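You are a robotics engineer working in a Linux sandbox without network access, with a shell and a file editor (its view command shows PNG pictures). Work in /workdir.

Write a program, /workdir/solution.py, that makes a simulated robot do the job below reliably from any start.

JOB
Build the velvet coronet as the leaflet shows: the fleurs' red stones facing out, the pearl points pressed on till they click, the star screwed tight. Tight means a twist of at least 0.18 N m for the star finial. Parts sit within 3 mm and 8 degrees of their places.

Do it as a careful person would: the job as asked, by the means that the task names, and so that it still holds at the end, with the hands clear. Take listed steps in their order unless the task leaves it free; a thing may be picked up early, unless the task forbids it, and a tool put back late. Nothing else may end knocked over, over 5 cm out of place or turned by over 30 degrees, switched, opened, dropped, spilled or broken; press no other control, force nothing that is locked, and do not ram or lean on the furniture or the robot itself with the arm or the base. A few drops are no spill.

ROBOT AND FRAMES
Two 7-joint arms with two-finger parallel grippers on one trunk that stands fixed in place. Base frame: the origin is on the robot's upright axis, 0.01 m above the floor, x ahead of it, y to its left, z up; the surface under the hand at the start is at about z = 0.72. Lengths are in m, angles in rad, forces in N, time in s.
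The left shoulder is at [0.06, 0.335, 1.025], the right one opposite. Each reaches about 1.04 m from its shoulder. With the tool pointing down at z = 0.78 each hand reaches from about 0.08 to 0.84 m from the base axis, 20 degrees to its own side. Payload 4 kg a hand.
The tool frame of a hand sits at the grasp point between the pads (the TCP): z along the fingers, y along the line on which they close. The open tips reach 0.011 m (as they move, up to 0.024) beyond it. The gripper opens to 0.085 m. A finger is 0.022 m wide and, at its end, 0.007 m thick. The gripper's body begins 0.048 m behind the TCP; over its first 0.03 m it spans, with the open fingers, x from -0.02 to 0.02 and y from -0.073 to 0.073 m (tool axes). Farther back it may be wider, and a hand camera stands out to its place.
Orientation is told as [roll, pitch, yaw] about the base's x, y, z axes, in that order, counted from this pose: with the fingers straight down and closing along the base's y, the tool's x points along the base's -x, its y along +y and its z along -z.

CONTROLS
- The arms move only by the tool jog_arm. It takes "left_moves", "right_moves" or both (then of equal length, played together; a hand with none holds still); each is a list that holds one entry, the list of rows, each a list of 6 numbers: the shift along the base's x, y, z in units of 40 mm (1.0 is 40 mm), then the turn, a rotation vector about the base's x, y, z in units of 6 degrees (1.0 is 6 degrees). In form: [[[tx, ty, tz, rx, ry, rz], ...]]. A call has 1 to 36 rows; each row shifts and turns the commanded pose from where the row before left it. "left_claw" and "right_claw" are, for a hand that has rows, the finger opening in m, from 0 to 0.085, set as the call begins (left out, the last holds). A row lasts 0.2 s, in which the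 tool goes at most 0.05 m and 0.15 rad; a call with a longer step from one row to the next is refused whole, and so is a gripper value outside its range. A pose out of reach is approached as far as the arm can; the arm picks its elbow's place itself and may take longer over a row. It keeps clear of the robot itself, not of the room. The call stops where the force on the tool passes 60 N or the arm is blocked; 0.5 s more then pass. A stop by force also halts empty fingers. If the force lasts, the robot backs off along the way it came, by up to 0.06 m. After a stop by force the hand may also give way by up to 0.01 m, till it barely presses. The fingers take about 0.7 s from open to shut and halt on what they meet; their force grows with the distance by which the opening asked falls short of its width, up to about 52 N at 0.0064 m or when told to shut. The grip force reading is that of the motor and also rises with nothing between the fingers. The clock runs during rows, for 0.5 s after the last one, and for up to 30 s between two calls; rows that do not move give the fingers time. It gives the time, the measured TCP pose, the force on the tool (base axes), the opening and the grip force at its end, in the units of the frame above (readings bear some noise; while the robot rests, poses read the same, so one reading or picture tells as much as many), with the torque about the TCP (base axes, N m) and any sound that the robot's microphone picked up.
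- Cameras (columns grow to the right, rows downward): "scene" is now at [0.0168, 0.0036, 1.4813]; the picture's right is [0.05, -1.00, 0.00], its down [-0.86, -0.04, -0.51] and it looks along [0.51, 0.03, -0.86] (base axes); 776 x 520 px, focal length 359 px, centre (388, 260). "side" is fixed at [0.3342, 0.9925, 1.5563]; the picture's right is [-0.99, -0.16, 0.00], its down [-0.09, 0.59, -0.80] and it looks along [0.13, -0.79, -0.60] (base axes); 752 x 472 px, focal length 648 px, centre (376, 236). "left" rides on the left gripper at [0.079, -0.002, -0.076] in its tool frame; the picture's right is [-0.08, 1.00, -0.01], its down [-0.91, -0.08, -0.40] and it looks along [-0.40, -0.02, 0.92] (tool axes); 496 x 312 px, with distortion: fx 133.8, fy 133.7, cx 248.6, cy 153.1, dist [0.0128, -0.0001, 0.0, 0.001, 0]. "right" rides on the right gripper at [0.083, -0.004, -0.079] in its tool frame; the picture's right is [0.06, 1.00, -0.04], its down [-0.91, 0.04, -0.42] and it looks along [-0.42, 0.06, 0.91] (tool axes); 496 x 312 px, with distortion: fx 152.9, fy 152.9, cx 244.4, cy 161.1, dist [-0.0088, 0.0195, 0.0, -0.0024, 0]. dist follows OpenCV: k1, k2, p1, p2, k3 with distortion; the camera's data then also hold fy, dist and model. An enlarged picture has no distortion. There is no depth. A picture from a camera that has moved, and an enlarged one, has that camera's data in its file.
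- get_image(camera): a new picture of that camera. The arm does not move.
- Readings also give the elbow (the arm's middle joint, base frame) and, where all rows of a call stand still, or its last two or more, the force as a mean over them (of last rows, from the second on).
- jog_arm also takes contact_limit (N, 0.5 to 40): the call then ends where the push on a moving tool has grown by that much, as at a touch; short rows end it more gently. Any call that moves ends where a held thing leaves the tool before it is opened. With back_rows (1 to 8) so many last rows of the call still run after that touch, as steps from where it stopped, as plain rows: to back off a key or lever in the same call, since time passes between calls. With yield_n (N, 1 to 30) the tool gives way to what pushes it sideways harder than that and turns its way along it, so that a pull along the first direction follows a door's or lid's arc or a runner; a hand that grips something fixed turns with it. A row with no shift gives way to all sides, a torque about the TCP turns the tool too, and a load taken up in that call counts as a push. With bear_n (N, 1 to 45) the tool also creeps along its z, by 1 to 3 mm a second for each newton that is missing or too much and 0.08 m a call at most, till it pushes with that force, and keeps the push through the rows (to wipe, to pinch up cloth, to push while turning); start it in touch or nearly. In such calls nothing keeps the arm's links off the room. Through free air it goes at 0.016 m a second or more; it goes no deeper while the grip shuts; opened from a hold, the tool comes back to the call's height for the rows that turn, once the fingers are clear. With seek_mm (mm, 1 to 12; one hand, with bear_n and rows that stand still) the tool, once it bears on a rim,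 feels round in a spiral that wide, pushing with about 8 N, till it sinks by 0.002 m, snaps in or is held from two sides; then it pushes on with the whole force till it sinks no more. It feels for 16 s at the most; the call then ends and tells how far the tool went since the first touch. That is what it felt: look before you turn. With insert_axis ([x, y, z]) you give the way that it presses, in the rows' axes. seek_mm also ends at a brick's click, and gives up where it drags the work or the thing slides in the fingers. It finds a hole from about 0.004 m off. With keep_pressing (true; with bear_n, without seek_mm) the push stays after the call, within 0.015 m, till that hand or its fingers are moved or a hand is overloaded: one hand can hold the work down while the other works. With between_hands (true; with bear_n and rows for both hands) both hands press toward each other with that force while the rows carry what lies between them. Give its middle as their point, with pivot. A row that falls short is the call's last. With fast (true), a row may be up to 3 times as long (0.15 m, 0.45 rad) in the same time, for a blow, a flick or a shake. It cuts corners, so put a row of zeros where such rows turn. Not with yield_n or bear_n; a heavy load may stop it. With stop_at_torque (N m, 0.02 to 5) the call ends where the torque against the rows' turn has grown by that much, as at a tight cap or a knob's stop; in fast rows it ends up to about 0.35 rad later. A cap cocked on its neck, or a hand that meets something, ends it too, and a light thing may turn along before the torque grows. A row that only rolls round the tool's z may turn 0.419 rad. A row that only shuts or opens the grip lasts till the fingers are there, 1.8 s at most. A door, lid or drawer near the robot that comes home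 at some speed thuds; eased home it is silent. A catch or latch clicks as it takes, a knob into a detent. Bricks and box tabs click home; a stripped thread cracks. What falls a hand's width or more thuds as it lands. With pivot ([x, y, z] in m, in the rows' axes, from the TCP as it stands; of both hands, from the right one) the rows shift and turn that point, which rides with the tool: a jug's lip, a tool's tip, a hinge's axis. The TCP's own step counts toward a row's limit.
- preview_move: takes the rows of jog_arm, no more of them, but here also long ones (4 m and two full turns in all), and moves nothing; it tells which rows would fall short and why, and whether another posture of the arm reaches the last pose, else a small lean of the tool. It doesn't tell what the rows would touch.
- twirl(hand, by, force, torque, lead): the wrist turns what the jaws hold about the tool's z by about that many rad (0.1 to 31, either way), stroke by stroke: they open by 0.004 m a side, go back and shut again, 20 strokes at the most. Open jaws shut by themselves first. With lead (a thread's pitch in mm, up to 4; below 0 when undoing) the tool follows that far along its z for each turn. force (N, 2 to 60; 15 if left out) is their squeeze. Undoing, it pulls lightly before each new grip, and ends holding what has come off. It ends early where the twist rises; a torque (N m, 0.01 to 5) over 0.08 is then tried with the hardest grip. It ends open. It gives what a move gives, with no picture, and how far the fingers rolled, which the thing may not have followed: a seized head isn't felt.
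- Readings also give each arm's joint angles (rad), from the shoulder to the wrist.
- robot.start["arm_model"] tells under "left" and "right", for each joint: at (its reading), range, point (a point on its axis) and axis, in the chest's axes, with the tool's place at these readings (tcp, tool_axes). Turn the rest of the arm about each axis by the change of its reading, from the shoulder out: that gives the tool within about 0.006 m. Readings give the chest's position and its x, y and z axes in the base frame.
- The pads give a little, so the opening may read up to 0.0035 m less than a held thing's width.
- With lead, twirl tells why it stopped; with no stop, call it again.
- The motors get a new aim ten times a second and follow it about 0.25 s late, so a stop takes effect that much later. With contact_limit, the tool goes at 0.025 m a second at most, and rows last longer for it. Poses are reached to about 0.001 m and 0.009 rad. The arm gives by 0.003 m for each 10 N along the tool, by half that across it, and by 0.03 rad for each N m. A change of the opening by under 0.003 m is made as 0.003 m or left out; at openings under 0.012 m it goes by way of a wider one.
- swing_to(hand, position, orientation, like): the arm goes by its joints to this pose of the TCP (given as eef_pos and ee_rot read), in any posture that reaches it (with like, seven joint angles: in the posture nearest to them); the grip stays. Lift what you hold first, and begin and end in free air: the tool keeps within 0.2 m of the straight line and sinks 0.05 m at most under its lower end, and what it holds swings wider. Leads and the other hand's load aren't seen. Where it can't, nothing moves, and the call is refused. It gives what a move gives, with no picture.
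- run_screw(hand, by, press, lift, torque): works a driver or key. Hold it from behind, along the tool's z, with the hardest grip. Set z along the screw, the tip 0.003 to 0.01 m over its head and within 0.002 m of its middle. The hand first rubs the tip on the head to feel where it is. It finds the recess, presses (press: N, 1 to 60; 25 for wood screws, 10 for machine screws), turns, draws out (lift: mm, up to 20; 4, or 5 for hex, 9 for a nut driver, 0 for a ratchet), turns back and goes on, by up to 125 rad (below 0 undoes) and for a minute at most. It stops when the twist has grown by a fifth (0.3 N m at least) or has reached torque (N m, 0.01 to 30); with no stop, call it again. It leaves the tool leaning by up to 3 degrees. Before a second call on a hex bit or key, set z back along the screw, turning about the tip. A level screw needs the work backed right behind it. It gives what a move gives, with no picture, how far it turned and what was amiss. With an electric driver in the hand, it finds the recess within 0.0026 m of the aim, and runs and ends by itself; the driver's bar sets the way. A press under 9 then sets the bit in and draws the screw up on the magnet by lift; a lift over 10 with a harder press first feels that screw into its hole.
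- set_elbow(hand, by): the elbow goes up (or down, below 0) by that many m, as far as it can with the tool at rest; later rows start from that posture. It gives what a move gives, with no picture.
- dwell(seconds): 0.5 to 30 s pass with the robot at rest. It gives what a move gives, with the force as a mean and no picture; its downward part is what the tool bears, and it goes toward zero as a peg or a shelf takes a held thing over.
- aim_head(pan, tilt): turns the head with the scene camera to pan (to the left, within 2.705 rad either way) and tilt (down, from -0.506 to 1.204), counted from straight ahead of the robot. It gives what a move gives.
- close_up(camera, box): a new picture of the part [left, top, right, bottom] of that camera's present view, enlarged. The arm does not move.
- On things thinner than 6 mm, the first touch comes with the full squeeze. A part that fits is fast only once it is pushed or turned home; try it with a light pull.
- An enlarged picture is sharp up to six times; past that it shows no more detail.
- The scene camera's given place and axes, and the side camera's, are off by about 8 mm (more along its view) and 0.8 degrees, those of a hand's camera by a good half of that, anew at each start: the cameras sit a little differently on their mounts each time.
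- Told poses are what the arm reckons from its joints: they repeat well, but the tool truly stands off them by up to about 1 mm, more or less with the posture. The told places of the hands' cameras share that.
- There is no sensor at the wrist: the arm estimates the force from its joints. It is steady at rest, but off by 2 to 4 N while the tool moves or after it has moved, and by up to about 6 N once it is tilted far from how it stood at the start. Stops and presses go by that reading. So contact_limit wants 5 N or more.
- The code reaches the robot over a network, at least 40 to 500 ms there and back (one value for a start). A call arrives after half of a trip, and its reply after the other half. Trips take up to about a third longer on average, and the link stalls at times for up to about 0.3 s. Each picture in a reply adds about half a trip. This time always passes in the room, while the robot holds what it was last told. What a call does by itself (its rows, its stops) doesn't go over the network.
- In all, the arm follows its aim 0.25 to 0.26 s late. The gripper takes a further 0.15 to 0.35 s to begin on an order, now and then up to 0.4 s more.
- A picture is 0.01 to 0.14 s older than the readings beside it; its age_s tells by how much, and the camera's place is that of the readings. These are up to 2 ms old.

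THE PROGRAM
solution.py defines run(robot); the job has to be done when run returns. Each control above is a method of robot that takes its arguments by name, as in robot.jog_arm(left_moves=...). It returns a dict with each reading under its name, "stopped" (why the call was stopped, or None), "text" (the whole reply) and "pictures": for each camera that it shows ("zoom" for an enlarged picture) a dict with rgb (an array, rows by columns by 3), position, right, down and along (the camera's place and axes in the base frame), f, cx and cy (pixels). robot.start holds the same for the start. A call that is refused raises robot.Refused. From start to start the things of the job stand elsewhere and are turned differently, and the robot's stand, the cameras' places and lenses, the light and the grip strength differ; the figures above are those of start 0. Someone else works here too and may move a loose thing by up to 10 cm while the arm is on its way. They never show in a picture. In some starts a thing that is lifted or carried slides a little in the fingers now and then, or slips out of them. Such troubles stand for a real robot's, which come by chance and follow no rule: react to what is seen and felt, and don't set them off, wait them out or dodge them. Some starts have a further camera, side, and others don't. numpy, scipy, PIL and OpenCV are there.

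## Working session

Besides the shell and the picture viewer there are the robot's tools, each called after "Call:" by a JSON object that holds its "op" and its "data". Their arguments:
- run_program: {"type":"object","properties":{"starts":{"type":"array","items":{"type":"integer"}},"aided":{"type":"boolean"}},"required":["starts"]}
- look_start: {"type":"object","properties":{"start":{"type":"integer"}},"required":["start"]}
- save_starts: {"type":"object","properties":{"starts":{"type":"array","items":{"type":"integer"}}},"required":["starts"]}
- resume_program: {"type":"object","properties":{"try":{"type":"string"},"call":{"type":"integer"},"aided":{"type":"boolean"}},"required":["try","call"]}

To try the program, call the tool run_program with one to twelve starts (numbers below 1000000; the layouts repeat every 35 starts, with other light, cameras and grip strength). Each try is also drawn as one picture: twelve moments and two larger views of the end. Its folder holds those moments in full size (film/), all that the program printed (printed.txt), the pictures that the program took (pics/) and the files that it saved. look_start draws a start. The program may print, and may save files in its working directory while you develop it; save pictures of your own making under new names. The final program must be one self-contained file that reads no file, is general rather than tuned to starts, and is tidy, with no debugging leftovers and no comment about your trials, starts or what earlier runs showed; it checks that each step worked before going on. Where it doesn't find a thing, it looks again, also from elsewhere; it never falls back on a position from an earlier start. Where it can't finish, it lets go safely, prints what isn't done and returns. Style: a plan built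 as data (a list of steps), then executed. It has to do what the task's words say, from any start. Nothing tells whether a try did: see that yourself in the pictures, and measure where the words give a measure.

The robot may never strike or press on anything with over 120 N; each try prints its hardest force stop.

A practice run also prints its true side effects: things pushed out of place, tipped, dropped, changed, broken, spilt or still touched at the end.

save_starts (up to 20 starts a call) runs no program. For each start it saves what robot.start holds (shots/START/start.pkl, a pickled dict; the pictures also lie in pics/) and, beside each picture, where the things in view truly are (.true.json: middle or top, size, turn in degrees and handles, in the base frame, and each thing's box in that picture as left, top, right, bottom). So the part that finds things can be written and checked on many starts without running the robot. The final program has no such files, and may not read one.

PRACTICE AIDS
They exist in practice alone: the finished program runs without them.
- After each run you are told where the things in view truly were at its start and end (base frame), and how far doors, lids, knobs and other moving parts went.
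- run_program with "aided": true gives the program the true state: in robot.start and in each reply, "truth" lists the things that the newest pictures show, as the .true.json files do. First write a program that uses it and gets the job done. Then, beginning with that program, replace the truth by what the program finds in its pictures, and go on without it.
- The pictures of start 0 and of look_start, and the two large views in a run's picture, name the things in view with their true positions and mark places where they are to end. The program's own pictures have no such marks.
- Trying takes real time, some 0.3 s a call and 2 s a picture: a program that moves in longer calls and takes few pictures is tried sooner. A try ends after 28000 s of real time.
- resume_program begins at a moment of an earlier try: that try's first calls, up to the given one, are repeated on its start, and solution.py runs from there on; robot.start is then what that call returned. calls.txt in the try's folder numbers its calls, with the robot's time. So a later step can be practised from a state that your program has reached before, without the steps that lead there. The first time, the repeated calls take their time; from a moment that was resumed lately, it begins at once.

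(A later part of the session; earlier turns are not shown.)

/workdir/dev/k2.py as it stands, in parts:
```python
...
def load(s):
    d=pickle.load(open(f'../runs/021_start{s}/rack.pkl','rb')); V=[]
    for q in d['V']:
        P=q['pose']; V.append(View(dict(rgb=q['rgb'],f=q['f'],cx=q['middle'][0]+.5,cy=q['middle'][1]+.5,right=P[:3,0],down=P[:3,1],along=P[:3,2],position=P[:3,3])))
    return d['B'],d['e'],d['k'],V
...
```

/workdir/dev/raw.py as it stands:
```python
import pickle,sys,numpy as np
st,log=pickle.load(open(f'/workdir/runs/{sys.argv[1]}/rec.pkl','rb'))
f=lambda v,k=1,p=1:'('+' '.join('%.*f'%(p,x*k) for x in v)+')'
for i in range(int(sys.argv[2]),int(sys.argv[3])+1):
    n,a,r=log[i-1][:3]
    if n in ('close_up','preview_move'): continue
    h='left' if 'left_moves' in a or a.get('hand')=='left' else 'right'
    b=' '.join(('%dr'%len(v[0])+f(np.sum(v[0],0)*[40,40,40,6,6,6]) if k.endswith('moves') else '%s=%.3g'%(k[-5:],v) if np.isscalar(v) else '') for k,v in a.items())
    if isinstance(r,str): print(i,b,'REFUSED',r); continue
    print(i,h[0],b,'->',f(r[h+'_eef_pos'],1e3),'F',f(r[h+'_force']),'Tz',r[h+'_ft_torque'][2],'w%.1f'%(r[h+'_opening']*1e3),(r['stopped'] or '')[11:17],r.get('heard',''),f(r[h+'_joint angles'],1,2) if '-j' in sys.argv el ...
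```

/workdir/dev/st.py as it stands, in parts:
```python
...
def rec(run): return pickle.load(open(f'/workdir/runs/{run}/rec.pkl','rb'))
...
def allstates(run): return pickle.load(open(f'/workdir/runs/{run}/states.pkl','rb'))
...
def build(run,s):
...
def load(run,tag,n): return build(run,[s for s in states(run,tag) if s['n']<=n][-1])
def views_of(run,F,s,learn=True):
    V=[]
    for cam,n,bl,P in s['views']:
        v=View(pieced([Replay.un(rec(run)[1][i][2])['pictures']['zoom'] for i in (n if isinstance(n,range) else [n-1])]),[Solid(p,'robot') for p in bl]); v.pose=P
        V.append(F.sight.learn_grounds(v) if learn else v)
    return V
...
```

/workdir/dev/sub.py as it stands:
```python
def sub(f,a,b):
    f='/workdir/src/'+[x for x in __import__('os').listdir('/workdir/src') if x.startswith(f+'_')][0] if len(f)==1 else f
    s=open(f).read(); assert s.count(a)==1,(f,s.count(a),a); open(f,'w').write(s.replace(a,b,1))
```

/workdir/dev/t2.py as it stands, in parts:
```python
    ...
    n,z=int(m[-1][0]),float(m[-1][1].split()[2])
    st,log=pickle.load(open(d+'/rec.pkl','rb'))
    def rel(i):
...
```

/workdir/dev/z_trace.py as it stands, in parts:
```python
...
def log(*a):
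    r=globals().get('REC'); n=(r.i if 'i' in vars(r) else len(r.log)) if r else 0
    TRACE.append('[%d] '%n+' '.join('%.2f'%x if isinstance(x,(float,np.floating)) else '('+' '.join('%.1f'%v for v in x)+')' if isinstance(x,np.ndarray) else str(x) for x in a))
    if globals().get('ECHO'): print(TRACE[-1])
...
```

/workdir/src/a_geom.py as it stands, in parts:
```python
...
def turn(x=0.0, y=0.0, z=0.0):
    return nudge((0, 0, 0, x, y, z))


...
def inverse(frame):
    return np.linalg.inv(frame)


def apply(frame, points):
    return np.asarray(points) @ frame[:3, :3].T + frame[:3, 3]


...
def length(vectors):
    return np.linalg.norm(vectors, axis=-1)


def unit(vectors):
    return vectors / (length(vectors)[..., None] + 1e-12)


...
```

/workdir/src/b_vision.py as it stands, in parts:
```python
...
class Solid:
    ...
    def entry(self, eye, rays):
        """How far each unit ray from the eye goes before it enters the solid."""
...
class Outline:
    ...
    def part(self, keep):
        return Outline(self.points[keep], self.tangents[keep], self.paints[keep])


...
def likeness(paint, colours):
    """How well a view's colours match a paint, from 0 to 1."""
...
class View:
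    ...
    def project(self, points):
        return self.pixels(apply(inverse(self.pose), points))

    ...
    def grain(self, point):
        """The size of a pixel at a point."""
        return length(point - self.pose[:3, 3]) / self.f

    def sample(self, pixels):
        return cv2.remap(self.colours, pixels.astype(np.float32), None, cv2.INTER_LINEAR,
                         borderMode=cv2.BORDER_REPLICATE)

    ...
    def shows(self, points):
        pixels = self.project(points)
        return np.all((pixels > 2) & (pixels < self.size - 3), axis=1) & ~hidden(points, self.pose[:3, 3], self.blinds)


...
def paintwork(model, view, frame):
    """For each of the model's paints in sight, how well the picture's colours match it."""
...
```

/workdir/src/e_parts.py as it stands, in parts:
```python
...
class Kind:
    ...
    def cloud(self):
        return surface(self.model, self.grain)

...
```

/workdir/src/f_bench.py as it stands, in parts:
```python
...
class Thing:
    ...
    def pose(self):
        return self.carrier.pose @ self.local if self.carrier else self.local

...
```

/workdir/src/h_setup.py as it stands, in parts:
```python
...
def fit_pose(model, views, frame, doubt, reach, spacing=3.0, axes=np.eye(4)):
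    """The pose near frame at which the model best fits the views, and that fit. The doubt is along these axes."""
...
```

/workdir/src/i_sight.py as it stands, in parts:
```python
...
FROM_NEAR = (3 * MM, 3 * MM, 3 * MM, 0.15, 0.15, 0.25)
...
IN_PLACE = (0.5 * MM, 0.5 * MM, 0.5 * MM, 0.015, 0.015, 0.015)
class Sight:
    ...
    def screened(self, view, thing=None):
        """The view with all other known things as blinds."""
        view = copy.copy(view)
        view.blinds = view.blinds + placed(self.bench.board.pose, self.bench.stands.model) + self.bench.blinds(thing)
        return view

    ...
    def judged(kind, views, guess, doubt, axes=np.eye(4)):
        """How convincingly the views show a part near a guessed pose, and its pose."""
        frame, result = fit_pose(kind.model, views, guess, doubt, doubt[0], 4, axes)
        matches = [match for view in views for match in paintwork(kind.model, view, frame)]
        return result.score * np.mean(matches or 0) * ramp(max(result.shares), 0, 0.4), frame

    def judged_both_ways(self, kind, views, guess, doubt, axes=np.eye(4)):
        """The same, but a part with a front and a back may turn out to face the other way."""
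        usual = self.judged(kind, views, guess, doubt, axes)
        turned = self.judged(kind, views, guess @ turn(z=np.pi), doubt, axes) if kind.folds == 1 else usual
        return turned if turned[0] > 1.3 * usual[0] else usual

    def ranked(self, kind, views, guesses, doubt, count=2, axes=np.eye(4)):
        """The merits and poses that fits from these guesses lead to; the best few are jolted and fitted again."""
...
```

View /workdir/view/a.png

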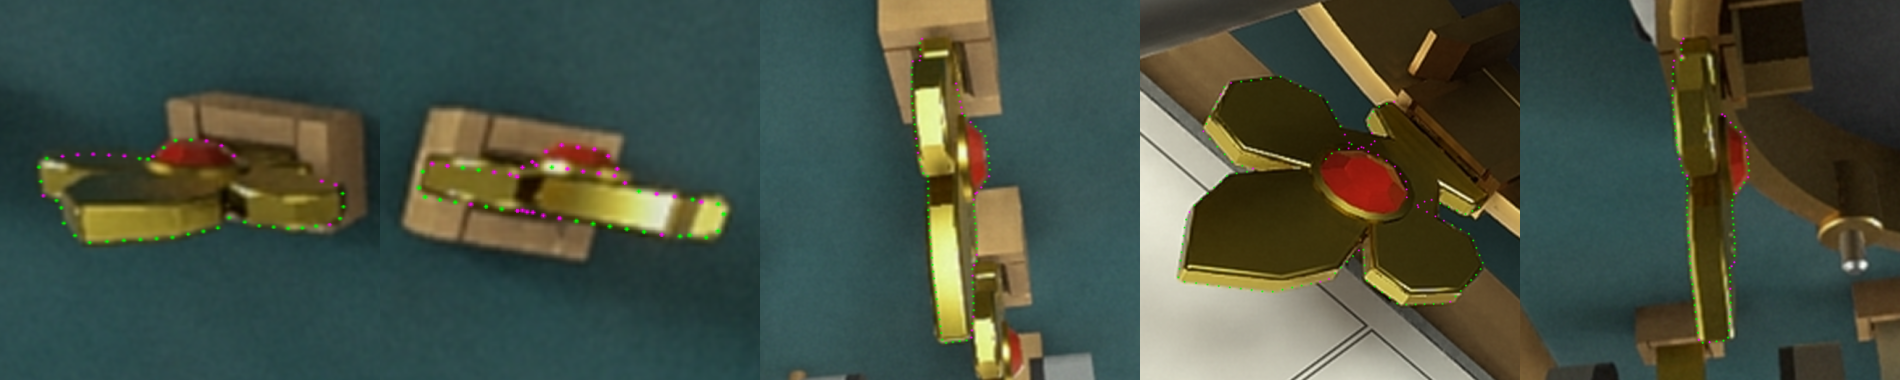

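```bash
cd /workdir && ls runs/*/rec.pkl | sed 's/runs\///; s/\/rec.pkl//' | tr '\n' ' '; echo; ls -la runs/039_start27/rec.pkl; cat dev/z_trace.py | head -120
```

```text
011_start0 011_start6 012_start0 012_start1 012_start12 012_start15 012_start17 012_start19 012_start2 012_start3 012_start4 012_start5 012_start6 012_start8 013_start0 013_start8 014_start0 014_start1 015_start0 015_start1 015_start7 015_start9 020_start17 020_start2 020_start3 020_start4 020_start6 020_start7 020_start8 020_start9 021_start0 021_start12 021_start3 021_start39 021_start4 021_start6 022_start0 022_start1 022_start10 022_start11 022_start12 022_start13 022_start14 022_start3 022_start4 022_start5 022_start6 022_start8 023_start14 023_start15 023_start16 023_start18 023_start19 023_start37 023_start41 023_start42 023_start44 023_start47 023_start48 023_start6 026_start35 026_start36 026_start38 026_start39 026_start40 026_start45 026_start49 026_start50 026_start51 026_start53 026_start54 026_start72 027_start35 027_start43 027_start45 027_start46 027_start52 027_start70 027_start71 027_start73 027_start74 027_start75 027_start76 027_start82 028_start35 028_start43 028_start77 028_start78 028_start79 028_start80 028_start81 028_start83 028_start84 028_start85 028_start86 028_start87 029_start105 029_start106 029_start107 029_start108 029_start109 029_start110 029_start78 029_start79 029_start81 029_start86 029_start88 029_start89 032_start27 032_start30 039_start27 039_start30 039_start56 039_start57 039_start62 039_start65 
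-rw-r--r-- 1 agent agent 53994679 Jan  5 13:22 runs/039_start27/rec.pkl

import re as re_
TRACE=[]
def log(*a):
    r=globals().get('REC'); n=(r.i if 'i' in vars(r) else len(r.log)) if r else 0
    TRACE.append('[%d] '%n+' '.join('%.2f'%x if isinstance(x,(float,np.floating)) else '('+' '.join('%.1f'%v for v in x)+')' if isinstance(x,np.ndarray) else str(x) for x in a))
    if globals().get('ECHO'): print(TRACE[-1])
def spy(owner,name,after=None,before=None):
    if not isinstance(owner,dict) and isinstance(vars(owner)[name],staticmethod): setattr(owner,name,lambda s,*a,f0=getattr(owner,name):f0(*a))
    f=owner[name] if isinstance(owner,dict) else getattr(owner,name)
    def g(*a,**k):
        b=before(*a,**k) if before else None
        r=f(*a,**k)
        if after: after(r,b,*a,**k)
        return r
    if isinstance(owner,dict): owner[name]=g
    else: setattr(owner,name,g)
TN={'fleur':'gold fleur','dome':'velvet dome','collar':'gold collar','orb':'blue orb','star':'star finial','band':'coronet band'}
def yaw_of(T): return float(np.degrees(np.arctan2(T[1,0],T[0,0])))
def tilt_of(T): return int(round(np.degrees(np.arccos(np.clip(T[2,2],-1,1)))))
U=np.array([1e3]*3+[1/DEG]*3)
def vs(p):
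    if not p.known: return 'LOST'
    c=[t for t in (REC.truth or []) if t['name']==TN.get(p.kind.name,p.kind.name)]
    if not c: return 't%d'%tilt_of(p.pose)
    q=apply(p.pose,(p.kind.corners.min(0)+p.kind.corners.max(0))/2); t=min(c,key=lambda t:length(t['centre']-q))
    return 'e(%.1f %.1f %.1f)'%tuple((q-t['centre'])*1e3)+' t%d/%d'%(tilt_of(p.pose),t['tilt'])
def brd(b,p): return apply(inverse(b.board.pose),p.position)*1e3 if p.known else ''
def merit(S,p,views): return S.judged(p.kind,[S.screened(v,p) for v in views],p.pose,np.multiply(IN_PLACE,.6))[0] if p.known else 0.
def low(b,p):
    c=apply(p.pose,p.kind.corners); return float((c[:,2]-b.level(c)).min()*1e3)
def rs(r): return '%s %s tilt%d w%.0f open%.0f cost %.1f'%(r.arm.hand,r.grip.use,180-tilt_of(r.tool),r.grip.width*1e3,r.opening*1e3,r.cost)
def intool(arm,a,b): return along(inverse(arm.pose),difference(a,b))*U
_ti=Trouble.__init__
def _t(s,*a): _ti(s,*a); log('TROUBLE',*a)
Trouble.__init__=_t
spy(globals(),'take_bearings',lambda r,_,*a:log('bearings k',r[0].size*100,vs(r[0].band),'table',(difference(np.eye(4),inverse(r[0].board.pose)@r[0].table)*U)[[0,1,5]]))
spy(Sight,'survey',lambda r,_,S,*a:log('survey',*[p.kind.name[:2]+':'+('%.0f,%.0f'%tuple(brd(S.bench,p)[:2]) if p.known else 'MISS') for p in S.bench.loose()]))
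spy(Sight,'inspect',lambda r,_,S,p,views,*a:log(' inspect',p.kind.name,brd(S.bench,p),merit(S,p,views),vs(p)))
spy(Sight,'confirm',lambda r,b,S,p,views:log(' confirm',difference(b,p.pose)*U,merit(S,p,views[-1:]),'low',low(S.bench,p),vs(p)),lambda S,p,v:p.pose)
#spy(Sight,'measure',lambda r,b,S,arm:log(' measure',intool(arm,b,arm.load.pose),merit(S,arm.load,[r]),vs(arm.load)),lambda S,arm:arm.load.pose)
spy(Sight,'take_aim',lambda r,b,S,arm:log(' aim',intool(arm,arm.pose@b[0],arm.load.pose),'band',(difference(b[1],S.bench.band.pose)*U)[[0,1,5]],vs(S.bench.band),'part',vs(arm.load)),lambda S,arm:(arm.load.local,S.bench.band.pose))
spy(Sight,'sees_in_place',lambda r,_,S,p,views:log(' inplace',r,*(lambda m,f:(m,difference(p.pose,f)*U))(*S.judged(p.kind,[S.screened(v,p) for v in views],p.pose,FROM_NEAR)),vs(p)))
spy(Fitter,'mount',None,lambda F,st:log('STEP',st,'clock',F.rig.readings['clock']))
spy(Fitter,'close_in',lambda r,_,F,re:log(' gripped',re.arm.opening*1e3,difference(re.tool,re.arm.pose)*U),lambda F,re:log(' close_in',rs(re)))
spy(Fitter,'hand_over',None,lambda F,re:log(' hand_over',apply(inverse(F.bench.board.pose),re.frame[:3,3])*1e3))
spy(Planner,'laying',lambda re,_,P,*a:log(' laying',*((rs(re),apply(inverse(P.bench.board.pose),re.frame[:3,3])*1e3) if re else ['NONE'])))
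spy(Fitter,'insert',lambda r,_,F,st,re:log(' inserted',difference(re.tool,re.arm.pose)*U,'F',re.arm.reading('force')),lambda F,st,re:log(' insert',rs(re)))
spy(Fitter,'twist',lambda r,b,F,arm,a,**k:log(' twist',a/DEG,'did',(b-yaw_of(arm.pose))%360,'z',(arm.load.position[2]-arm.load.kind.half-F.bench.band.position[2])/F.bench.mm,'yaw',(yaw_of(arm.load.pose)-yaw_of(F.bench.band.pose))%180,'T',float(arm.reading('ft_torque')[2]),'F',arm.reading('force'),'w',arm.opening*1e3,'j7',float(arm.reading('joint angles')[6])),lambda F,arm,*a,**k:yaw_of(arm.pose))
spy(Fitter,'start_thread',lambda r,_,F,arm:log(' thread',bool(r),'lag',difference(arm.pose,arm.aim)*U,'F',arm.reading('force'),'band',vs(F.bench.band)))
spy(Arm,'bear',lambda r,b,arm,f,*a:f>40 and log(' bear',difference(b,arm.pose)*U,'F',arm.reading('force')),lambda arm,*a:arm.pose)
spy(Rig,'call',lambda r,_,rig,c,**k:(r.get('stopped') or r.get('heard') or 'out of reach' in r['text'] or 'fall short' in r['text']) and log('  !',c,(r.get('stopped') or '').split(': ',1)[-1].split(';')[0].replace('the force on the tool changed by as much as was asked','touch')[:70],r.get('heard') or '',*[re_.sub(r'(, \d+)+','',l)[:160] for l in r['text'].split('\n') if 'reach' in l or 'short' in l]))
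STATES=[]
def note(tag,rig,b,**more):
    r=globals().get('REC'); n=(r.i if 'i' in vars(r) else len(r.log))
    nm=lambda c:None if c is None else getattr(c,'hand','band')
    for k,v in list(more.items()):
        if isinstance(v,Reach): more[k]=dict(arm=v.arm.hand,grip=vars(v.grip),frame=v.frame,opening=v.opening,cost=v.cost) if v.arm else None
    STATES.append(dict(n=n,tag=tag,band=b.band.pose,board=b.board.pose,size=b.size,leaflet=b.leaflet.pose,table=b.table,parts=[(p.local,nm(p.carrier)) for p in b.parts],
        readings={k:v for k,v in rig.readings.items() if k!='pictures'},arms={h:(a.offset,a.aim,b.parts.index(a.load) if a.load else None,a.grip and vars(a.grip)) for h,a in rig.arms.items()},
        cams={k:c.correction for k,c in rig.cameras.items()},**more))
spy(Planner,'fetching',lambda r,_,P,f:note('fetch',P.arms[0].rig,P.bench,reach=r,frame=f,seat=P.seats[0],kind=P.kind.name))
spy(Fitter,'close_in',None,lambda F,re:note('close_in',F.rig,F.bench,reach=re))
spy(Fitter,'insert',None,lambda F,st,re:note('insert',F.rig,F.bench,reach=re,step=PLAN.index(st)))
spy(Fitter,'mount',None,lambda F,st:note('mount',F.rig,F.bench,step=PLAN.index(st)))
spy(Mover,'travel',None,lambda M,arm,*g,opening=None:note('travel',M.rig,M.bench,hand=arm.hand,goals=g,opening=opening))
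for _n in ('inspect','confirm','sees_in_place'): spy(Sight,_n,None,lambda S,p,v,*a,_n=_n:note(_n,S.rig,S.bench,part=S.bench.parts.index(p),views=[x.key for x in v]))
def ncall(*a): return REC.i if 'i' in vars(REC) else len(REC.log)
def _key(v,b,cam,*a): v.key=(cam.name,range(b,ncall()),[s.points for s in v.blinds],v.pose)
spy(Camera,'look',_key,ncall)
```

```bash
cd /workdir && cat > dev/q3.py <<'EOF'
from st import *
out=[]
for run in sys.argv[2:]:
    try: S=allstates(run)
    except Exception as e: print(run,e); continue
    for s0 in S:
        if s0['tag'] not in ('confirm','sees_in_place','inspect') or s0['part']>3: continue
        try:
            F,s=build(run,s0); p=F.bench.parts[s['part']]
            if s['tag']=='inspect': continue
            V=[F.sight.screened(v,p) for v in views_of(run,F,s,s['tag']!='sees_in_place')]
        except Exception as e: print(run,s0['n'],repr(e)); continue
        row=dict(run=run,n=s['n'],tag=s['tag'],ways=[])
        for yaw in (0,np.pi):
            frame,res=fit_pose(p.kind.model,V,p.pose@turn(z=yaw),FROM_NEAR,FROM_NEAR[0],4)
            vs=[]
            for v in V:
                m=p.kind.model; eye=apply(inverse(frame),v.pose[:3,3])
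                T=np.concatenate([so.centre+sh*(so.points-so.centre) for so in m if so.paint in('red','bare') for sh in (.4,.75)]+[p.kind.cloud[::6]])
                rays=unit(T[v.shows(apply(frame,T))]-eye)
                if not len(rays): vs.append(None); continue
                E=np.array([so.entry(eye,rays) for so in m]); P=np.array([so.paint for so in m])[E.argmin(0)]
                C=v.sample(v.project(apply(frame,eye+rays))[None])[0]
                vs.append(dict(cos=unit(eye)[1],grain=v.grain(frame[:3,3]),**{k:C[(P==k)&np.isfinite(E.min(0))] for k in('red','bare','gold')}))
            row['ways'].append(dict(score=res.score,views=vs))
        out.append(row)
    rec.cache_clear(); allstates.cache_clear()
pickle.dump(out,open(sys.argv[1],'wb')); print(len(out))
EOF
cd dev && R=($(ls ../runs/0{27,28,29,32,39}*/rec.pkl | sed 's/..\/runs\///; s/\/rec.pkl//')); echo ${#R[@]}; (time OMP_NUM_THREADS=1 python3 q3.py /tmp/fa.pkl ${R[@]:0:22} 2>&1 | tail -5) & (OMP_NUM_THREADS=1 python3 q3.py /tmp/fb.pkl ${R[@]:22} 2>&1 | tail -5); wait
```

```text
44
189
200
real	3m4.253s
user	2m58.157s
sys	0m2.296s
```

```bash
cd /workdir && cat > dev/q4.py <<'EOF'
import pickle,numpy as np,cv2
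np.set_printoptions(precision=2,suppress=True,linewidth=200)
D=pickle.load(open('/tmp/fa.pkl','rb'))+pickle.load(open('/tmp/fb.pkl','rb'))
bad={('039_start27',133),('039_start27',152)}
im=np.full((700,1400,3),255,'u1')
def put(C,col,off):
    r,g,b=(C[:,:3]+6).T
    x=(np.log(r/g)+.3)/2.3*700; y=700-(np.log(b/g)+2)/2.7*700
    for u,v in zip(x,y):
        if 0<=u<700 and 0<=v<700: im[int(v),int(u)+off]=col
for d in D:
    w=d['ways'][(d['run'],d['n']) in bad]
    for v in w['views']:
        if v: put(v['red'],(0,0,255),0); put(v['gold'][::3],(0,150,150),700); put(v['bare'],(255,0,0),700)
for off in (0,700):
    for t in (1,1.5,2,2.5,3,4,5):
        x=int((np.log(t)+.3)/2.3*700)+off; im[::3,x]=0; cv2.putText(im,str(t),(x+2,12),0,.4,(0,0,0))
for t in (.2,.3,.45,.7,1,1.5):
    y=int(700-(np.log(t)+2)/2.7*700); im[y,::3]=0; cv2.putText(im,str(t),(2,y-2),0,.4,(0,0,0))
cv2.imwrite('/workdir/view/a.png',im)
EOF
python3 dev/q4.py
```

```text
(no output)
```

View /workdir/view/a.png

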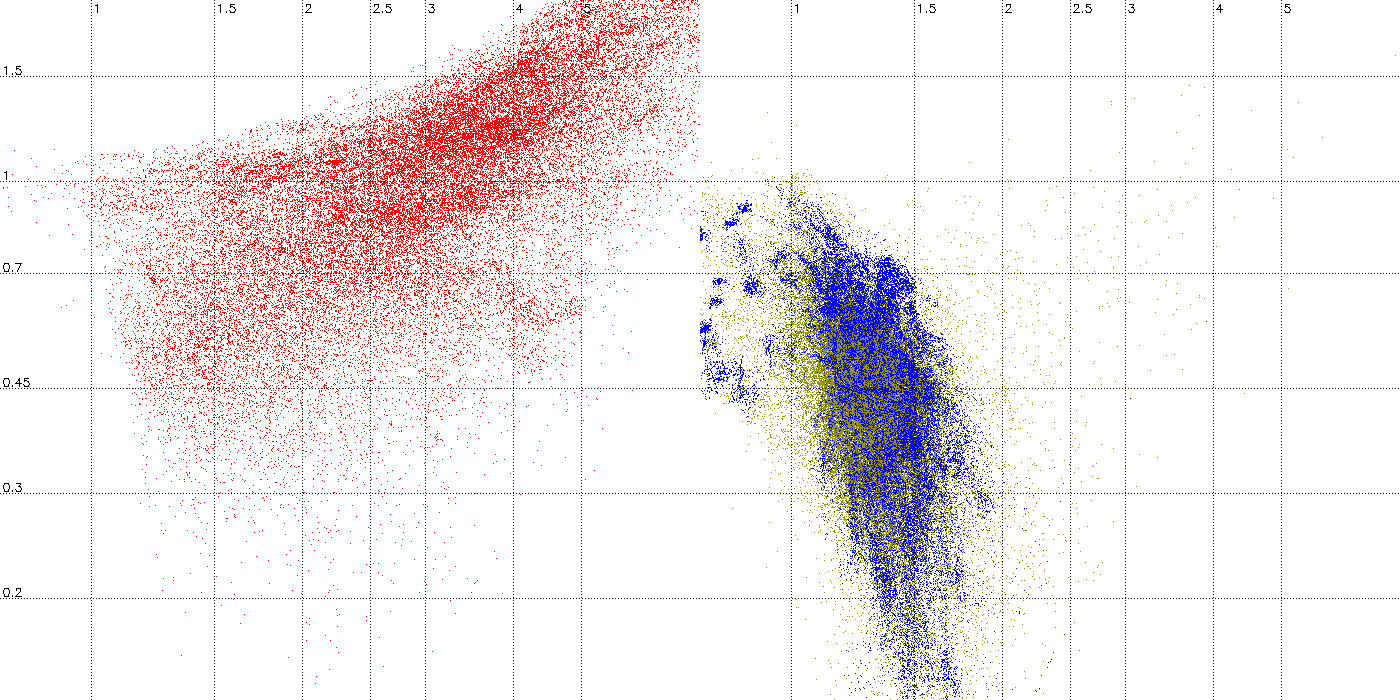

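```bash
cd /workdir && cat > dev/q5.py <<'EOF'
import pickle,numpy as np
np.set_printoptions(precision=2,suppress=True,linewidth=200)
D=pickle.load(open('/tmp/fa.pkl','rb'))+pickle.load(open('/tmp/fb.pkl','rb'))
ramp=lambda x,a,b:np.clip((x-a)/(b-a),0,1)
def red(C):
    r,g,b=(C[:,:3]+6).T; return ramp(r/g*(b/g)**.3,1.45,1.9)
def net(w): return sum((red(v['red'])-.35).sum()/72 for v in w['views'] if v)
M=[(net(d['ways'][0])-net(d['ways'][1]),d) for d in D]
M.sort(key=lambda m:m[0])
for m,d in M[:22]: print('%.2f'%m,d['run'],d['n'],d['tag'],[('%.2f'%net(w),'%.2f'%w['score']) for w in d['ways']],[v and round(v['cos'],2) for v in d['ways'][0]['views']])
print(np.percentile([m for m,_ in M],[5,25,50,75]))
EOF
python3 dev/q5.py
```

```text
-2.16 039_start27 152 sees_in_place [('-0.26', '0.48'), ('1.90', '0.51')] [np.float64(-0.81), np.float64(-0.1)]
-1.73 039_start27 133 confirm [('-0.63', '0.36'), ('1.11', '0.38')] [np.float64(-0.2), np.float64(-0.01), np.float64(-0.1)]
-1.33 032_start27 162 confirm [('-0.73', '0.38'), ('0.60', '0.39')] [np.float64(-0.02), np.float64(-0.2), np.float64(0.09)]
0.00 039_start30 804 sees_in_place [('0.00', '0.64'), ('0.00', '0.56')] [np.float64(-0.61)]
0.00 039_start30 806 sees_in_place [('0.00', '0.68'), ('0.00', '0.97')] [None, np.float64(-0.84)]
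0.00 039_start57 813 sees_in_place [('0.00', '0.66'), ('0.00', '0.55')] [np.float64(-0.58)]
0.00 039_start62 834 sees_in_place [('0.00', '0.42'), ('0.00', '0.46')] [np.float64(-0.64)]
0.00 039_start65 835 sees_in_place [('0.00', '0.62'), ('0.00', '0.59')] [np.float64(-0.61)]
0.08 039_start56 796 sees_in_place [('0.00', '0.47'), ('-0.08', '0.51')] [np.float64(-0.52)]
0.08 039_start56 796 sees_in_place [('0.00', '0.52'), ('-0.08', '0.52')] [np.float64(-0.53)]
0.31 039_start30 804 sees_in_place [('-0.07', '0.24'), ('-0.38', '0.26')] [np.float64(-0.01)]
0.36 039_start62 834 sees_in_place [('-0.01', '0.47'), ('-0.37', '0.39')] [np.float64(-0.27)]
0.45 039_start27 122 sees_in_place [('0.06', '0.49'), ('-0.38', '0.46')] [np.float64(-0.84), np.float64(-0.09)]
0.60 039_start30 804 sees_in_place [('0.21', '0.50'), ('-0.39', '0.41')] [np.float64(-0.12)]
0.62 039_start65 835 sees_in_place [('0.25', '0.39'), ('-0.37', '0.40')] [np.float64(-0.12)]
0.62 028_start77 138 sees_in_place [('0.17', '0.52'), ('-0.44', '0.47')] [np.float64(-0.04), np.float64(-0.85)]
0.64 039_start57 813 sees_in_place [('0.26', '0.41'), ('-0.37', '0.41')] [np.float64(-0.13)]
0.64 039_start56 796 sees_in_place [('0.64', '0.41'), ('0.00', '0.36')] [np.float64(0.41)]
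0.66 039_start62 834 sees_in_place [('0.52', '0.32'), ('-0.14', '0.30')] [np.float64(0.04)]
0.68 028_start80 138 sees_in_place [('0.26', '0.43'), ('-0.42', '0.40')] [np.float64(0.03), np.float64(-0.83)]
0.72 039_start30 818 sees_in_place [('0.72', '0.45'), ('0.00', '0.44')] [np.float64(0.49)]
0.74 039_start56 796 sees_in_place [('0.74', '0.36'), ('0.00', '0.32')] [np.float64(0.43)]
[0.69 1.44 1.74 1.96]
```

```bash
cd /workdir && grep -n "paintwork\|judged_both_ways" src/*.py dev/z_*.py | cut -c1-170; cat > dev/e37.py <<'EOF'
from sub import sub
sub('b','''        return ramp(r / g, 1.7, 2.4) * ramp(b / g, 0.45, 0.7)
''','''        return ramp(r / g * (b / g) ** 0.3, 1.45, 1.9)
''')
sub('b','''    """For each of the model's paints in sight, how well the picture's colours match it."""''',
 '''    """For each of the model's paints, how well the picture's colours match it at those of its spots that are in sight."""''')
sub('b','''        return []
    colours = view.sample(view.project(apply(frame, eye + rays))[None])[0]
    return [likeness(paint, colours[paints == paint]).mean()
            for paint in set(paints) - {"hole"} if (paints == paint).sum() >= 5]
''','''        return {}
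    colours = view.sample(view.project(apply(frame, eye + rays))[None])[0]
    return {paint: likeness(paint, colours[paints == paint]) for paint in set(paints) - {"hole"}}
''')
sub('i','''        matches = [match for view in views for match in paintwork(kind.model, view, frame)]
''','''        matches = [match.mean() for view in views for match in paintwork(kind.model, view, frame).values()
                   if len(match) >= 5]
''')
sub('i','''    def judged_both_ways(self, kind, views, guess, doubt, axes=np.eye(4)):
        """The same, but a part with a front and a back may turn out to face the other way."""
        usual = self.judged(kind, views, guess, doubt, axes)
        turned = self.judged(kind, views, guess @ turn(z=np.pi), doubt, axes) if kind.folds == 1 else usual
        return turned if turned[0] > 1.3 * usual[0] else usual
''','''    def right_way_round(self, kind, views, merit, frame):
        """A merit and a pose, or those of the part turned round if its red stone shows on the other side."""
        if kind.folds > 1:
            return merit, frame
        ways = (merit, frame), self.judged(kind, views, frame @ turn(z=np.pi), np.multiply(IN_PLACE, 3))
        redness = [sum(np.sum(paintwork(kind.model, view, way).get("red", 0.35) - 0.35) for view in views)
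                   for _, way in ways]
        return ways[int(redness[1] > redness[0] + 6)]
''')
sub('i','''        found = [(merit - 3 * length(frame[:3, 3] - part.position), frame)
                 for merit, frame in self.ranked(kind, [self.screened(view, part) for view in views], guesses, FROM_NEAR)
''','''        views = [self.screened(view, part) for view in views]
        found = [(merit - 3 * length(frame[:3, 3] - part.position), frame)
                 for merit, frame in self.ranked(kind, views, guesses, FROM_NEAR)
''')
sub('i','''        part.put(frame if merit >= least else None)
''','''        part.put(self.right_way_round(kind, views, merit, frame)[1] if merit >= least else None)
''')
sub('i','''usual = self.judged_both_ways(kind,''','''usual = self.judged(kind,''')
sub('i','''        merit, frame = slid if slid[0] > 1.25 * usual[0] else usual
''','''        merit, frame = self.right_way_round(kind, views, *(slid if slid[0] > 1.25 * usual[0] else usual))
''')
sub('i','''self.judged_both_ways(part.kind, views, part.pose, FROM_NEAR)''','''self.right_way_round(part.kind, views, *self.judged(part.kind, views, part.pose, FROM_NEAR))''')
EOF
cd dev && python3 e37.py; grep -n "survey\|TROUBLE" ../runs/039_start27/trace.txt | cut -c1-260 | head -20; grep -n "survey" ../runs/032_start27/trace.txt ../runs/039_start62/trace.txt | cut -c1-260; ls ../dev | tr '\n' ' '
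```

```text
src/b_vision.py:315:def paintwork(model, view, frame):
src/i_sight.py:53:        matches = [match for view in views for match in paintwork(kind.model, view, frame)]
src/i_sight.py:56:    def judged_both_ways(self, kind, views, guess, doubt, axes=np.eye(4)):
src/i_sight.py:162:        usual = self.judged_both_ways(kind, views, part.pose, np.multiply(IN_FINGERS, 0.6), arm.pose)
src/i_sight.py:191:        merit, frame = self.judged_both_ways(part.kind, views, part.pose, FROM_NEAR)
2:[53] survey fl:149,-121 fl:374,-134 fl:147,78 fl:160,-106 pe:291,-138 pe:211,-138 pe:331,156 pe:206,35 do:-216,-72 si:-216,38 go:-216,101 co:270,-82 or:304,30 st:148,122
5:[59] TROUBLE the fleur is not where it seemed to be
7:[67] survey fl:148,35 fl:374,64 fl:147,78 fl:160,-106 pe:291,-138 pe:211,-138 pe:331,156 pe:206,35 do:-216,-72 si:-216,38 go:-216,101 co:270,-82 or:304,30 st:148,122
9:[73] TROUBLE the fleur is not where it seemed to be
10:[87] survey fl:148,35 fl:149,104 fl:149,-35 fl:160,-106 pe:291,-138 pe:211,-138 pe:331,156 pe:206,35 do:-216,-72 si:-216,38 go:-216,101 co:270,-82 or:304,30 st:137,88
180:[605] TROUBLE the star is no longer where it was
183:[614] TROUBLE the star is no longer where it was
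186:[623] TROUBLE the star is no longer where it was
189:[632] TROUBLE the star is no longer where it was
194:[645] TROUBLE the fingers have not got hold of the part
199:[658] TROUBLE the fingers have not got hold of the part
202:[671] TROUBLE the star is no longer where it was
205:[677] TROUBLE there is no room to grip the star
208:[683] TROUBLE there is no room to grip the star
211:[689] TROUBLE there is no room to grip the star
214:[695] TROUBLE there is no room to grip the star
217:[701] TROUBLE there is no room to grip the star
220:[707] TROUBLE there is no room to grip the star
223:[713] TROUBLE there is no room to grip the star
../runs/032_start27/trace.txt:2:[53] survey fl:147,-32 fl:153,-40 fl:150,82 fl:160,-106 pe:291,-138 pe:211,-138 pe:331,156 pe:206,35 do:-216,-72 si:-216,38 go:-216,101 co:270,-82 or:304,30 st:322,85
../runs/032_start27/trace.txt:28:[125] survey fl:372,-141 fl:148,-35 pe:291,-138 pe:211,-138 pe:331,156 pe:206,35 do:-216,-72 si:-216,38 go:-216,101 co:270,-82 or:304,30 st:322,85
../runs/032_start27/trace.txt:31:[145] survey fl:149,35 fl:148,-35 pe:291,-138 pe:211,-138 pe:331,156 pe:206,35 do:-216,-72 si:-216,38 go:-216,101 co:270,-82 or:304,30 st:322,85
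../runs/039_start62/trace.txt:2:[53] survey fl:373,-137 fl:149,104 fl:148,34 fl:161,-106 pe:290,-138 pe:331,156 pe:211,-138 pe:206,34 do:-215,-72 si:-216,38 go:-216,101 co:270,-82 or:304,30 st:324,85
../runs/039_start62/trace.txt:27:[127] survey fl:156,87 fl:149,104 pe:290,-138 pe:331,156 pe:211,-138 pe:206,34 do:-215,-72 si:-216,38 go:-216,101 co:270,-82 or:304,30 st:324,85
../runs/039_start62/trace.txt:31:[147] survey fl:152,91 fl:148,104 pe:290,-138 pe:331,156 pe:211,-138 pe:206,34 do:-215,-72 si:-216,38 go:-216,101 co:270,-82 or:304,30 st:324,85
../runs/039_start62/trace.txt:35:[155] survey fl:149,-35 fl:148,104 pe:290,-138 pe:331,156 pe:211,-138 pe:206,34 do:-215,-72 si:-216,38 go:-216,101 co:270,-82 or:304,30 st:324,85
../runs/039_start62/trace.txt:176:[586] survey or:243,31 st:324,85
a1.py a2.py a3.py ba0.py band.pkl band2.pkl c1.py cache1.py d1.py d2.py d3.py d4.py devlib.py e22.py e22b.py e22c.py e22d.py e23.py e24.py e25.py e26.py e27.py e28.py e29.py e30.py e31.py e32.py e33.py e34.py e35.py e36.py e37.py f1.py g1.py i9.py k1.py k2.py k3.py k4.py k5.py k6.py k7.py m1.py m2.py m3.py m4.py m5.py m6.py m7.py mkstates.py o1.py p1.py p2.py p3.py pic.py q1.py q2.py q3.py q4.py q5.py r1.py r2.py r3.py r4.py r5.py raw.py rp.py s1.py s2.py s3.py s4.py s5.py s6.py s7.py shelf.py st.py sub.py t1.py t2.py tr.sh v1.py x1.py x2.py x3.py x4.py x5.py x6.py x7.py x8.py x_drop.py x_rack.py x_star.py xhead.py xlib.py z_dev.py z_trace.py 
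```

```bash
cd /workdir && cat dev/s7.py; python3 dev/raw.py 039_start27 44 54 | cut -c1-150; sed -n 1,200p src/d_rig.py | grep -n "class Camera" -A52
```

```text
import glob,re
import numpy as np
for d in sorted(glob.glob('/workdir/runs/02[02378]_start*')):
    try: T=open(d+'/trace.txt').read().split('\n')
    except: continue
    o=[]
    for l in T:
        if 'STEP' in l: step=l.split('STEP the ')[1][:3]
        if 'slipped' in l: o.append(step+':OUT')
        m=re.search(r' aim \(([^)]*)\)',l)
        if m:
            v=np.array(m.group(1).split(),float)
            if np.hypot(v[0],v[2])>2.5 or abs(v[4])>8: o.append('%s:%.1f,%.1f,%.0f'%(step,v[0],v[2],v[4]))
    if o: print(d.split('/')[-1][1:].replace('start',''),*o)
46 r 20r(-333.8 -518.1 133.1 -14.1 18.3 -14.5) -> (359.0 -549.9 1079.9) F (-1.1 0.0 -0.1) Tz 0.1 w85.3   
```

```bash
cd /workdir && cat src/d_rig.py | sed -n 1,125p; python3 - <<'EOF'
import pickle
r=pickle.load(open('/workdir/runs/039_start27/rec.pkl','rb'))
for i in range(44,56): print(i,r[1][i][0],str(r[1][i][1])[:100])
print(r[0].keys()); print([ (t['name']) for t in r[0]['truth']])
EOF
ls runs/039_start27 runs/031_start27
```

```text
# ---------------------------------------------------------------- the robot

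ROW = np.array([0.04] * 3 + [6 * DEG] * 3)
UPPER_ARM, FOREARM, WRIST = 0.4208, 0.3143, 0.3095
MOST_ROLL = 2.85
GIVE, MOST_GIVE = 0.7 * MM, 0.034
WIDE_OPEN = 0.085
BACK_OFF = 0.04


def shoulder(hand):
    return np.array([0.06, 0.33 * SIDE[hand], 1.025])


def tip(opening):
    """How far the fingertips reach beyond the tool's centre point."""
    return np.sqrt((57.15 * MM) ** 2 - (opening / 2 - 5.5 * MM) ** 2) - 33 * MM


@lru_cache(maxsize=256)
def hand_boxes(wide, narrow):
    """Boxes in the tool's frame that hold the hand at any opening between these two."""
    inner, outer, end = narrow / 2 / MM, wide / 2 / MM, tip(narrow) / MM
    finger = [(11, inner, outer + 7.5, end - 37.5, end), (7.5, inner, outer + 16, end - 12, end - 4),
              (7.5, inner, outer + 20, end - 24, end - 12), (12, inner, outer + 25, end - 38, end - 24)]
    finger += [(20, inner + 5 - 0.4 * inner * i, min(outer + 33 + 10 * i, 74), end - 50 - 12 * i, end - 38 - 12 * i)
               for i in range(3)]
    body = [(-20, 20, min(outer + 64, 74), -80, -48), (-39, 39, 39, -125, -78), (-47, 47, 47, -350, -125),
            (-65, -37, 20, -125, -85), (60, 104, 24, -125, -72), (35, 78, 48, -170, -125)]
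    boxes = [((-x, side * near, back), (x, side * far, front)) for x, near, far, back, front in finger for side in (-1, 1)]
    boxes += [((low, -y, back), (high, y, front)) for low, high, y, back, front in body]
    return np.sort(boxes, axis=1) * MM


class Posture:
    """About how an arm stands, with its elbow up, at some tool poses.

    stretch is the distance from the shoulder to the wrist. swing, bend and roll
    are the wrist's three joints; twist is swing and roll together. Where the
    wrist is nearly straight or bent upward, only the twist is sure.
    """

    def __init__(self, hand, tools):
        side, way = SIDE[hand], tools[..., :3, 3] - WRIST * tools[..., :3, 2] - shoulder(hand)
        self.stretch, ahead = length(way), unit(way)
        hinge = unit(np.cross(ahead, (0, 0, 1)))
        cosine = np.clip((self.stretch ** 2 + FOREARM ** 2 - UPPER_ARM ** 2) / (2 * self.stretch * FOREARM), -1, 1)
        forearm = cosine[..., None] * ahead + np.sqrt(1 - cosine ** 2)[..., None] * np.cross(ahead, hinge)
        wrist = np.stack([np.cross(hinge, forearm), hinge, forearm], -2) @ tools[..., :3, :3]
        self.bend = np.arccos(np.clip(wrist[..., 2, 2], -1, 1))
        self.swing = side * np.arctan2(-wrist[..., 1, 2], -wrist[..., 0, 2])
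        self.sure = (self.bend > 0.3) & (abs(self.swing) < 1.9)
        twist = side * np.arctan2(wrist[..., 1, 0] - wrist[..., 0, 1], wrist[..., 0, 0] + wrist[..., 1, 1])
        self.roll = np.where(self.sure, -side * np.arctan2(wrist[..., 2, 1], wrist[..., 2, 0]), twist)
        self.twist = self.roll + self.swing * self.sure


def rows_of(poses):
    return np.array([difference(start, goal) for start, goal in zip(poses, poses[1:])]) / ROW


class Arm:
    def __init__(self, rig, hand):
        self.rig, self.hand = rig, hand
        self.offset = np.zeros(3)
        self.aim = self.pose
        self.load, self.grip, self.gripped_at = None, None, 0
        self.setbacks = []

    def reading(self, name):
        return np.array(self.rig.readings[f"{self.hand}_{name}"], float)

    @property
    def pose(self):
        rotation = Rotation.from_euler("xyz", self.reading("ee_rot")).as_matrix()
        return pose(self.reading("eef_pos") + self.offset, rotation) @ DOWN

    @property
    def opening(self):
        return float(self.reading("opening"))

    @property
    def roll(self):
        return self.reading("joint angles")[6]

    @property
    def other(self):
        return self.rig.arms[OTHER[self.hand]]

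    @property
    def camera(self):
        return self.rig.cameras[self.hand]

    @property
    def hold(self):
        """The grip as the load now sits in the fingers."""
        return replace(self.grip, frame=inverse(self.load.local))

    @property
    def has_lost_hold(self):
        return bool(self.load) and self.gripped_at - self.opening > max(2 * MM, 0.12 * self.gripped_at)

    def wariness(self, tool):
        """A cost for tool poses like those at which something has gone wrong in this step."""
        return 3 * sum(close(shift(z=(tool - bad)[2, 3]) @ bad, tool, 0.045, 10 * DEG) for bad in self.setbacks)

    def room(self, roll):
        """How far the wrist can turn clockwise from this roll."""
        return MOST_ROLL - SIDE[self.hand] * roll

    def correct(self, offset):
        """Takes note of how far the tool truly stands off its readings."""
        self.aim, self.offset = pose(offset - self.offset) @ self.aim, offset

    def links(self):
        """Points on the forearm and on the upper arm."""
        joints = [apply(self.pose, (0, 0, -WRIST)), self.reading("elbow"), shoulder(self.hand)]
        return [np.concatenate(np.linspace(a, b, 8)[:, None] + ball(0.05, 0, "robot", 8).points)
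                for a, b in zip(joints, joints[1:])]

    def solids(self):
        opening = self.grip.width + 2.5 * MM if self.load else self.opening
        boxes = hand_boxes(opening, opening) + [[-0.5 * MM], [0.5 * MM]]
44 preview_move {'right_moves': [[[-0.4391557957263703, -0.6817641668072969, 0.17509500729778193, -0.106524326373020
45 jog_arm {'right_moves': [[[-0.4391557957263703, -0.6817641668072969, 0.17509500729778193, -0.106524326373020
46 close_up {'camera': 'scene', 'box': [127, 156, 300, 272]}
47 close_up {'camera': 'scene', 'box': [127, 270, 300, 386]}
48 close_up {'camera': 'scene', 'box': [298, 156, 471, 272]}
49 close_up {'camera': 'scene', 'box': [298, 270, 471, 386]}
50 close_up {'camera': 'scene', 'box': [469, 156, 642, 272]}
51 close_up {'camera': 'scene', 'box': [469, 270, 642, 386]}
52 close_up {'camera': 'scene', 'box': [406, 122, 715, 329]}
53 preview_move {'left_moves': [[[-0.04259628730848425, -0.8277117280829555, -0.23791010332592233, 0.000696182200277
54 jog_arm {'left_moves': [[[-0.04259628730848425, -0.8277117280829555, -0.23791010332592233, 0.000696182200277
55 close_up {'camera': 'left', 'box': [221, 26, 431, 159]}
dict_keys(['stopped', 'text', 'clock', 'left_eef_pos', 'left_ee_rot', 'left_force', 'left_ft_torque', 'left_opening', 'left_grip_force', 'left_joint angles', 'left_elbow', 'right_eef_pos', 'right_ee_rot', 'right_force', 'right_ft_torque', 'right_opening', 'right_grip_force', 'right_joint angles', 'right_elbow', 'chest position', 'chest axes', 'head pan, tilt', 'truth', 'pictures', 'arm_model'])
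['coronet band', 'velvet dome', 'silver arch', 'gold arch', 'gold fleur', 'gold fleur', 'gold fleur', 'gold fleur', 'gold collar', 'blue orb', 'pearl point', 'pearl point', 'pearl point', 'pearl point', 'star finial', 'coronet board']
runs/031_start27:
calls.txt
film
film.png
pics
printed.txt
solution.py

runs/039_start27:
calls.txt
film
film.png
pics
printed.txt
rec.pkl
solution.py
states.pkl
trace.txt
```

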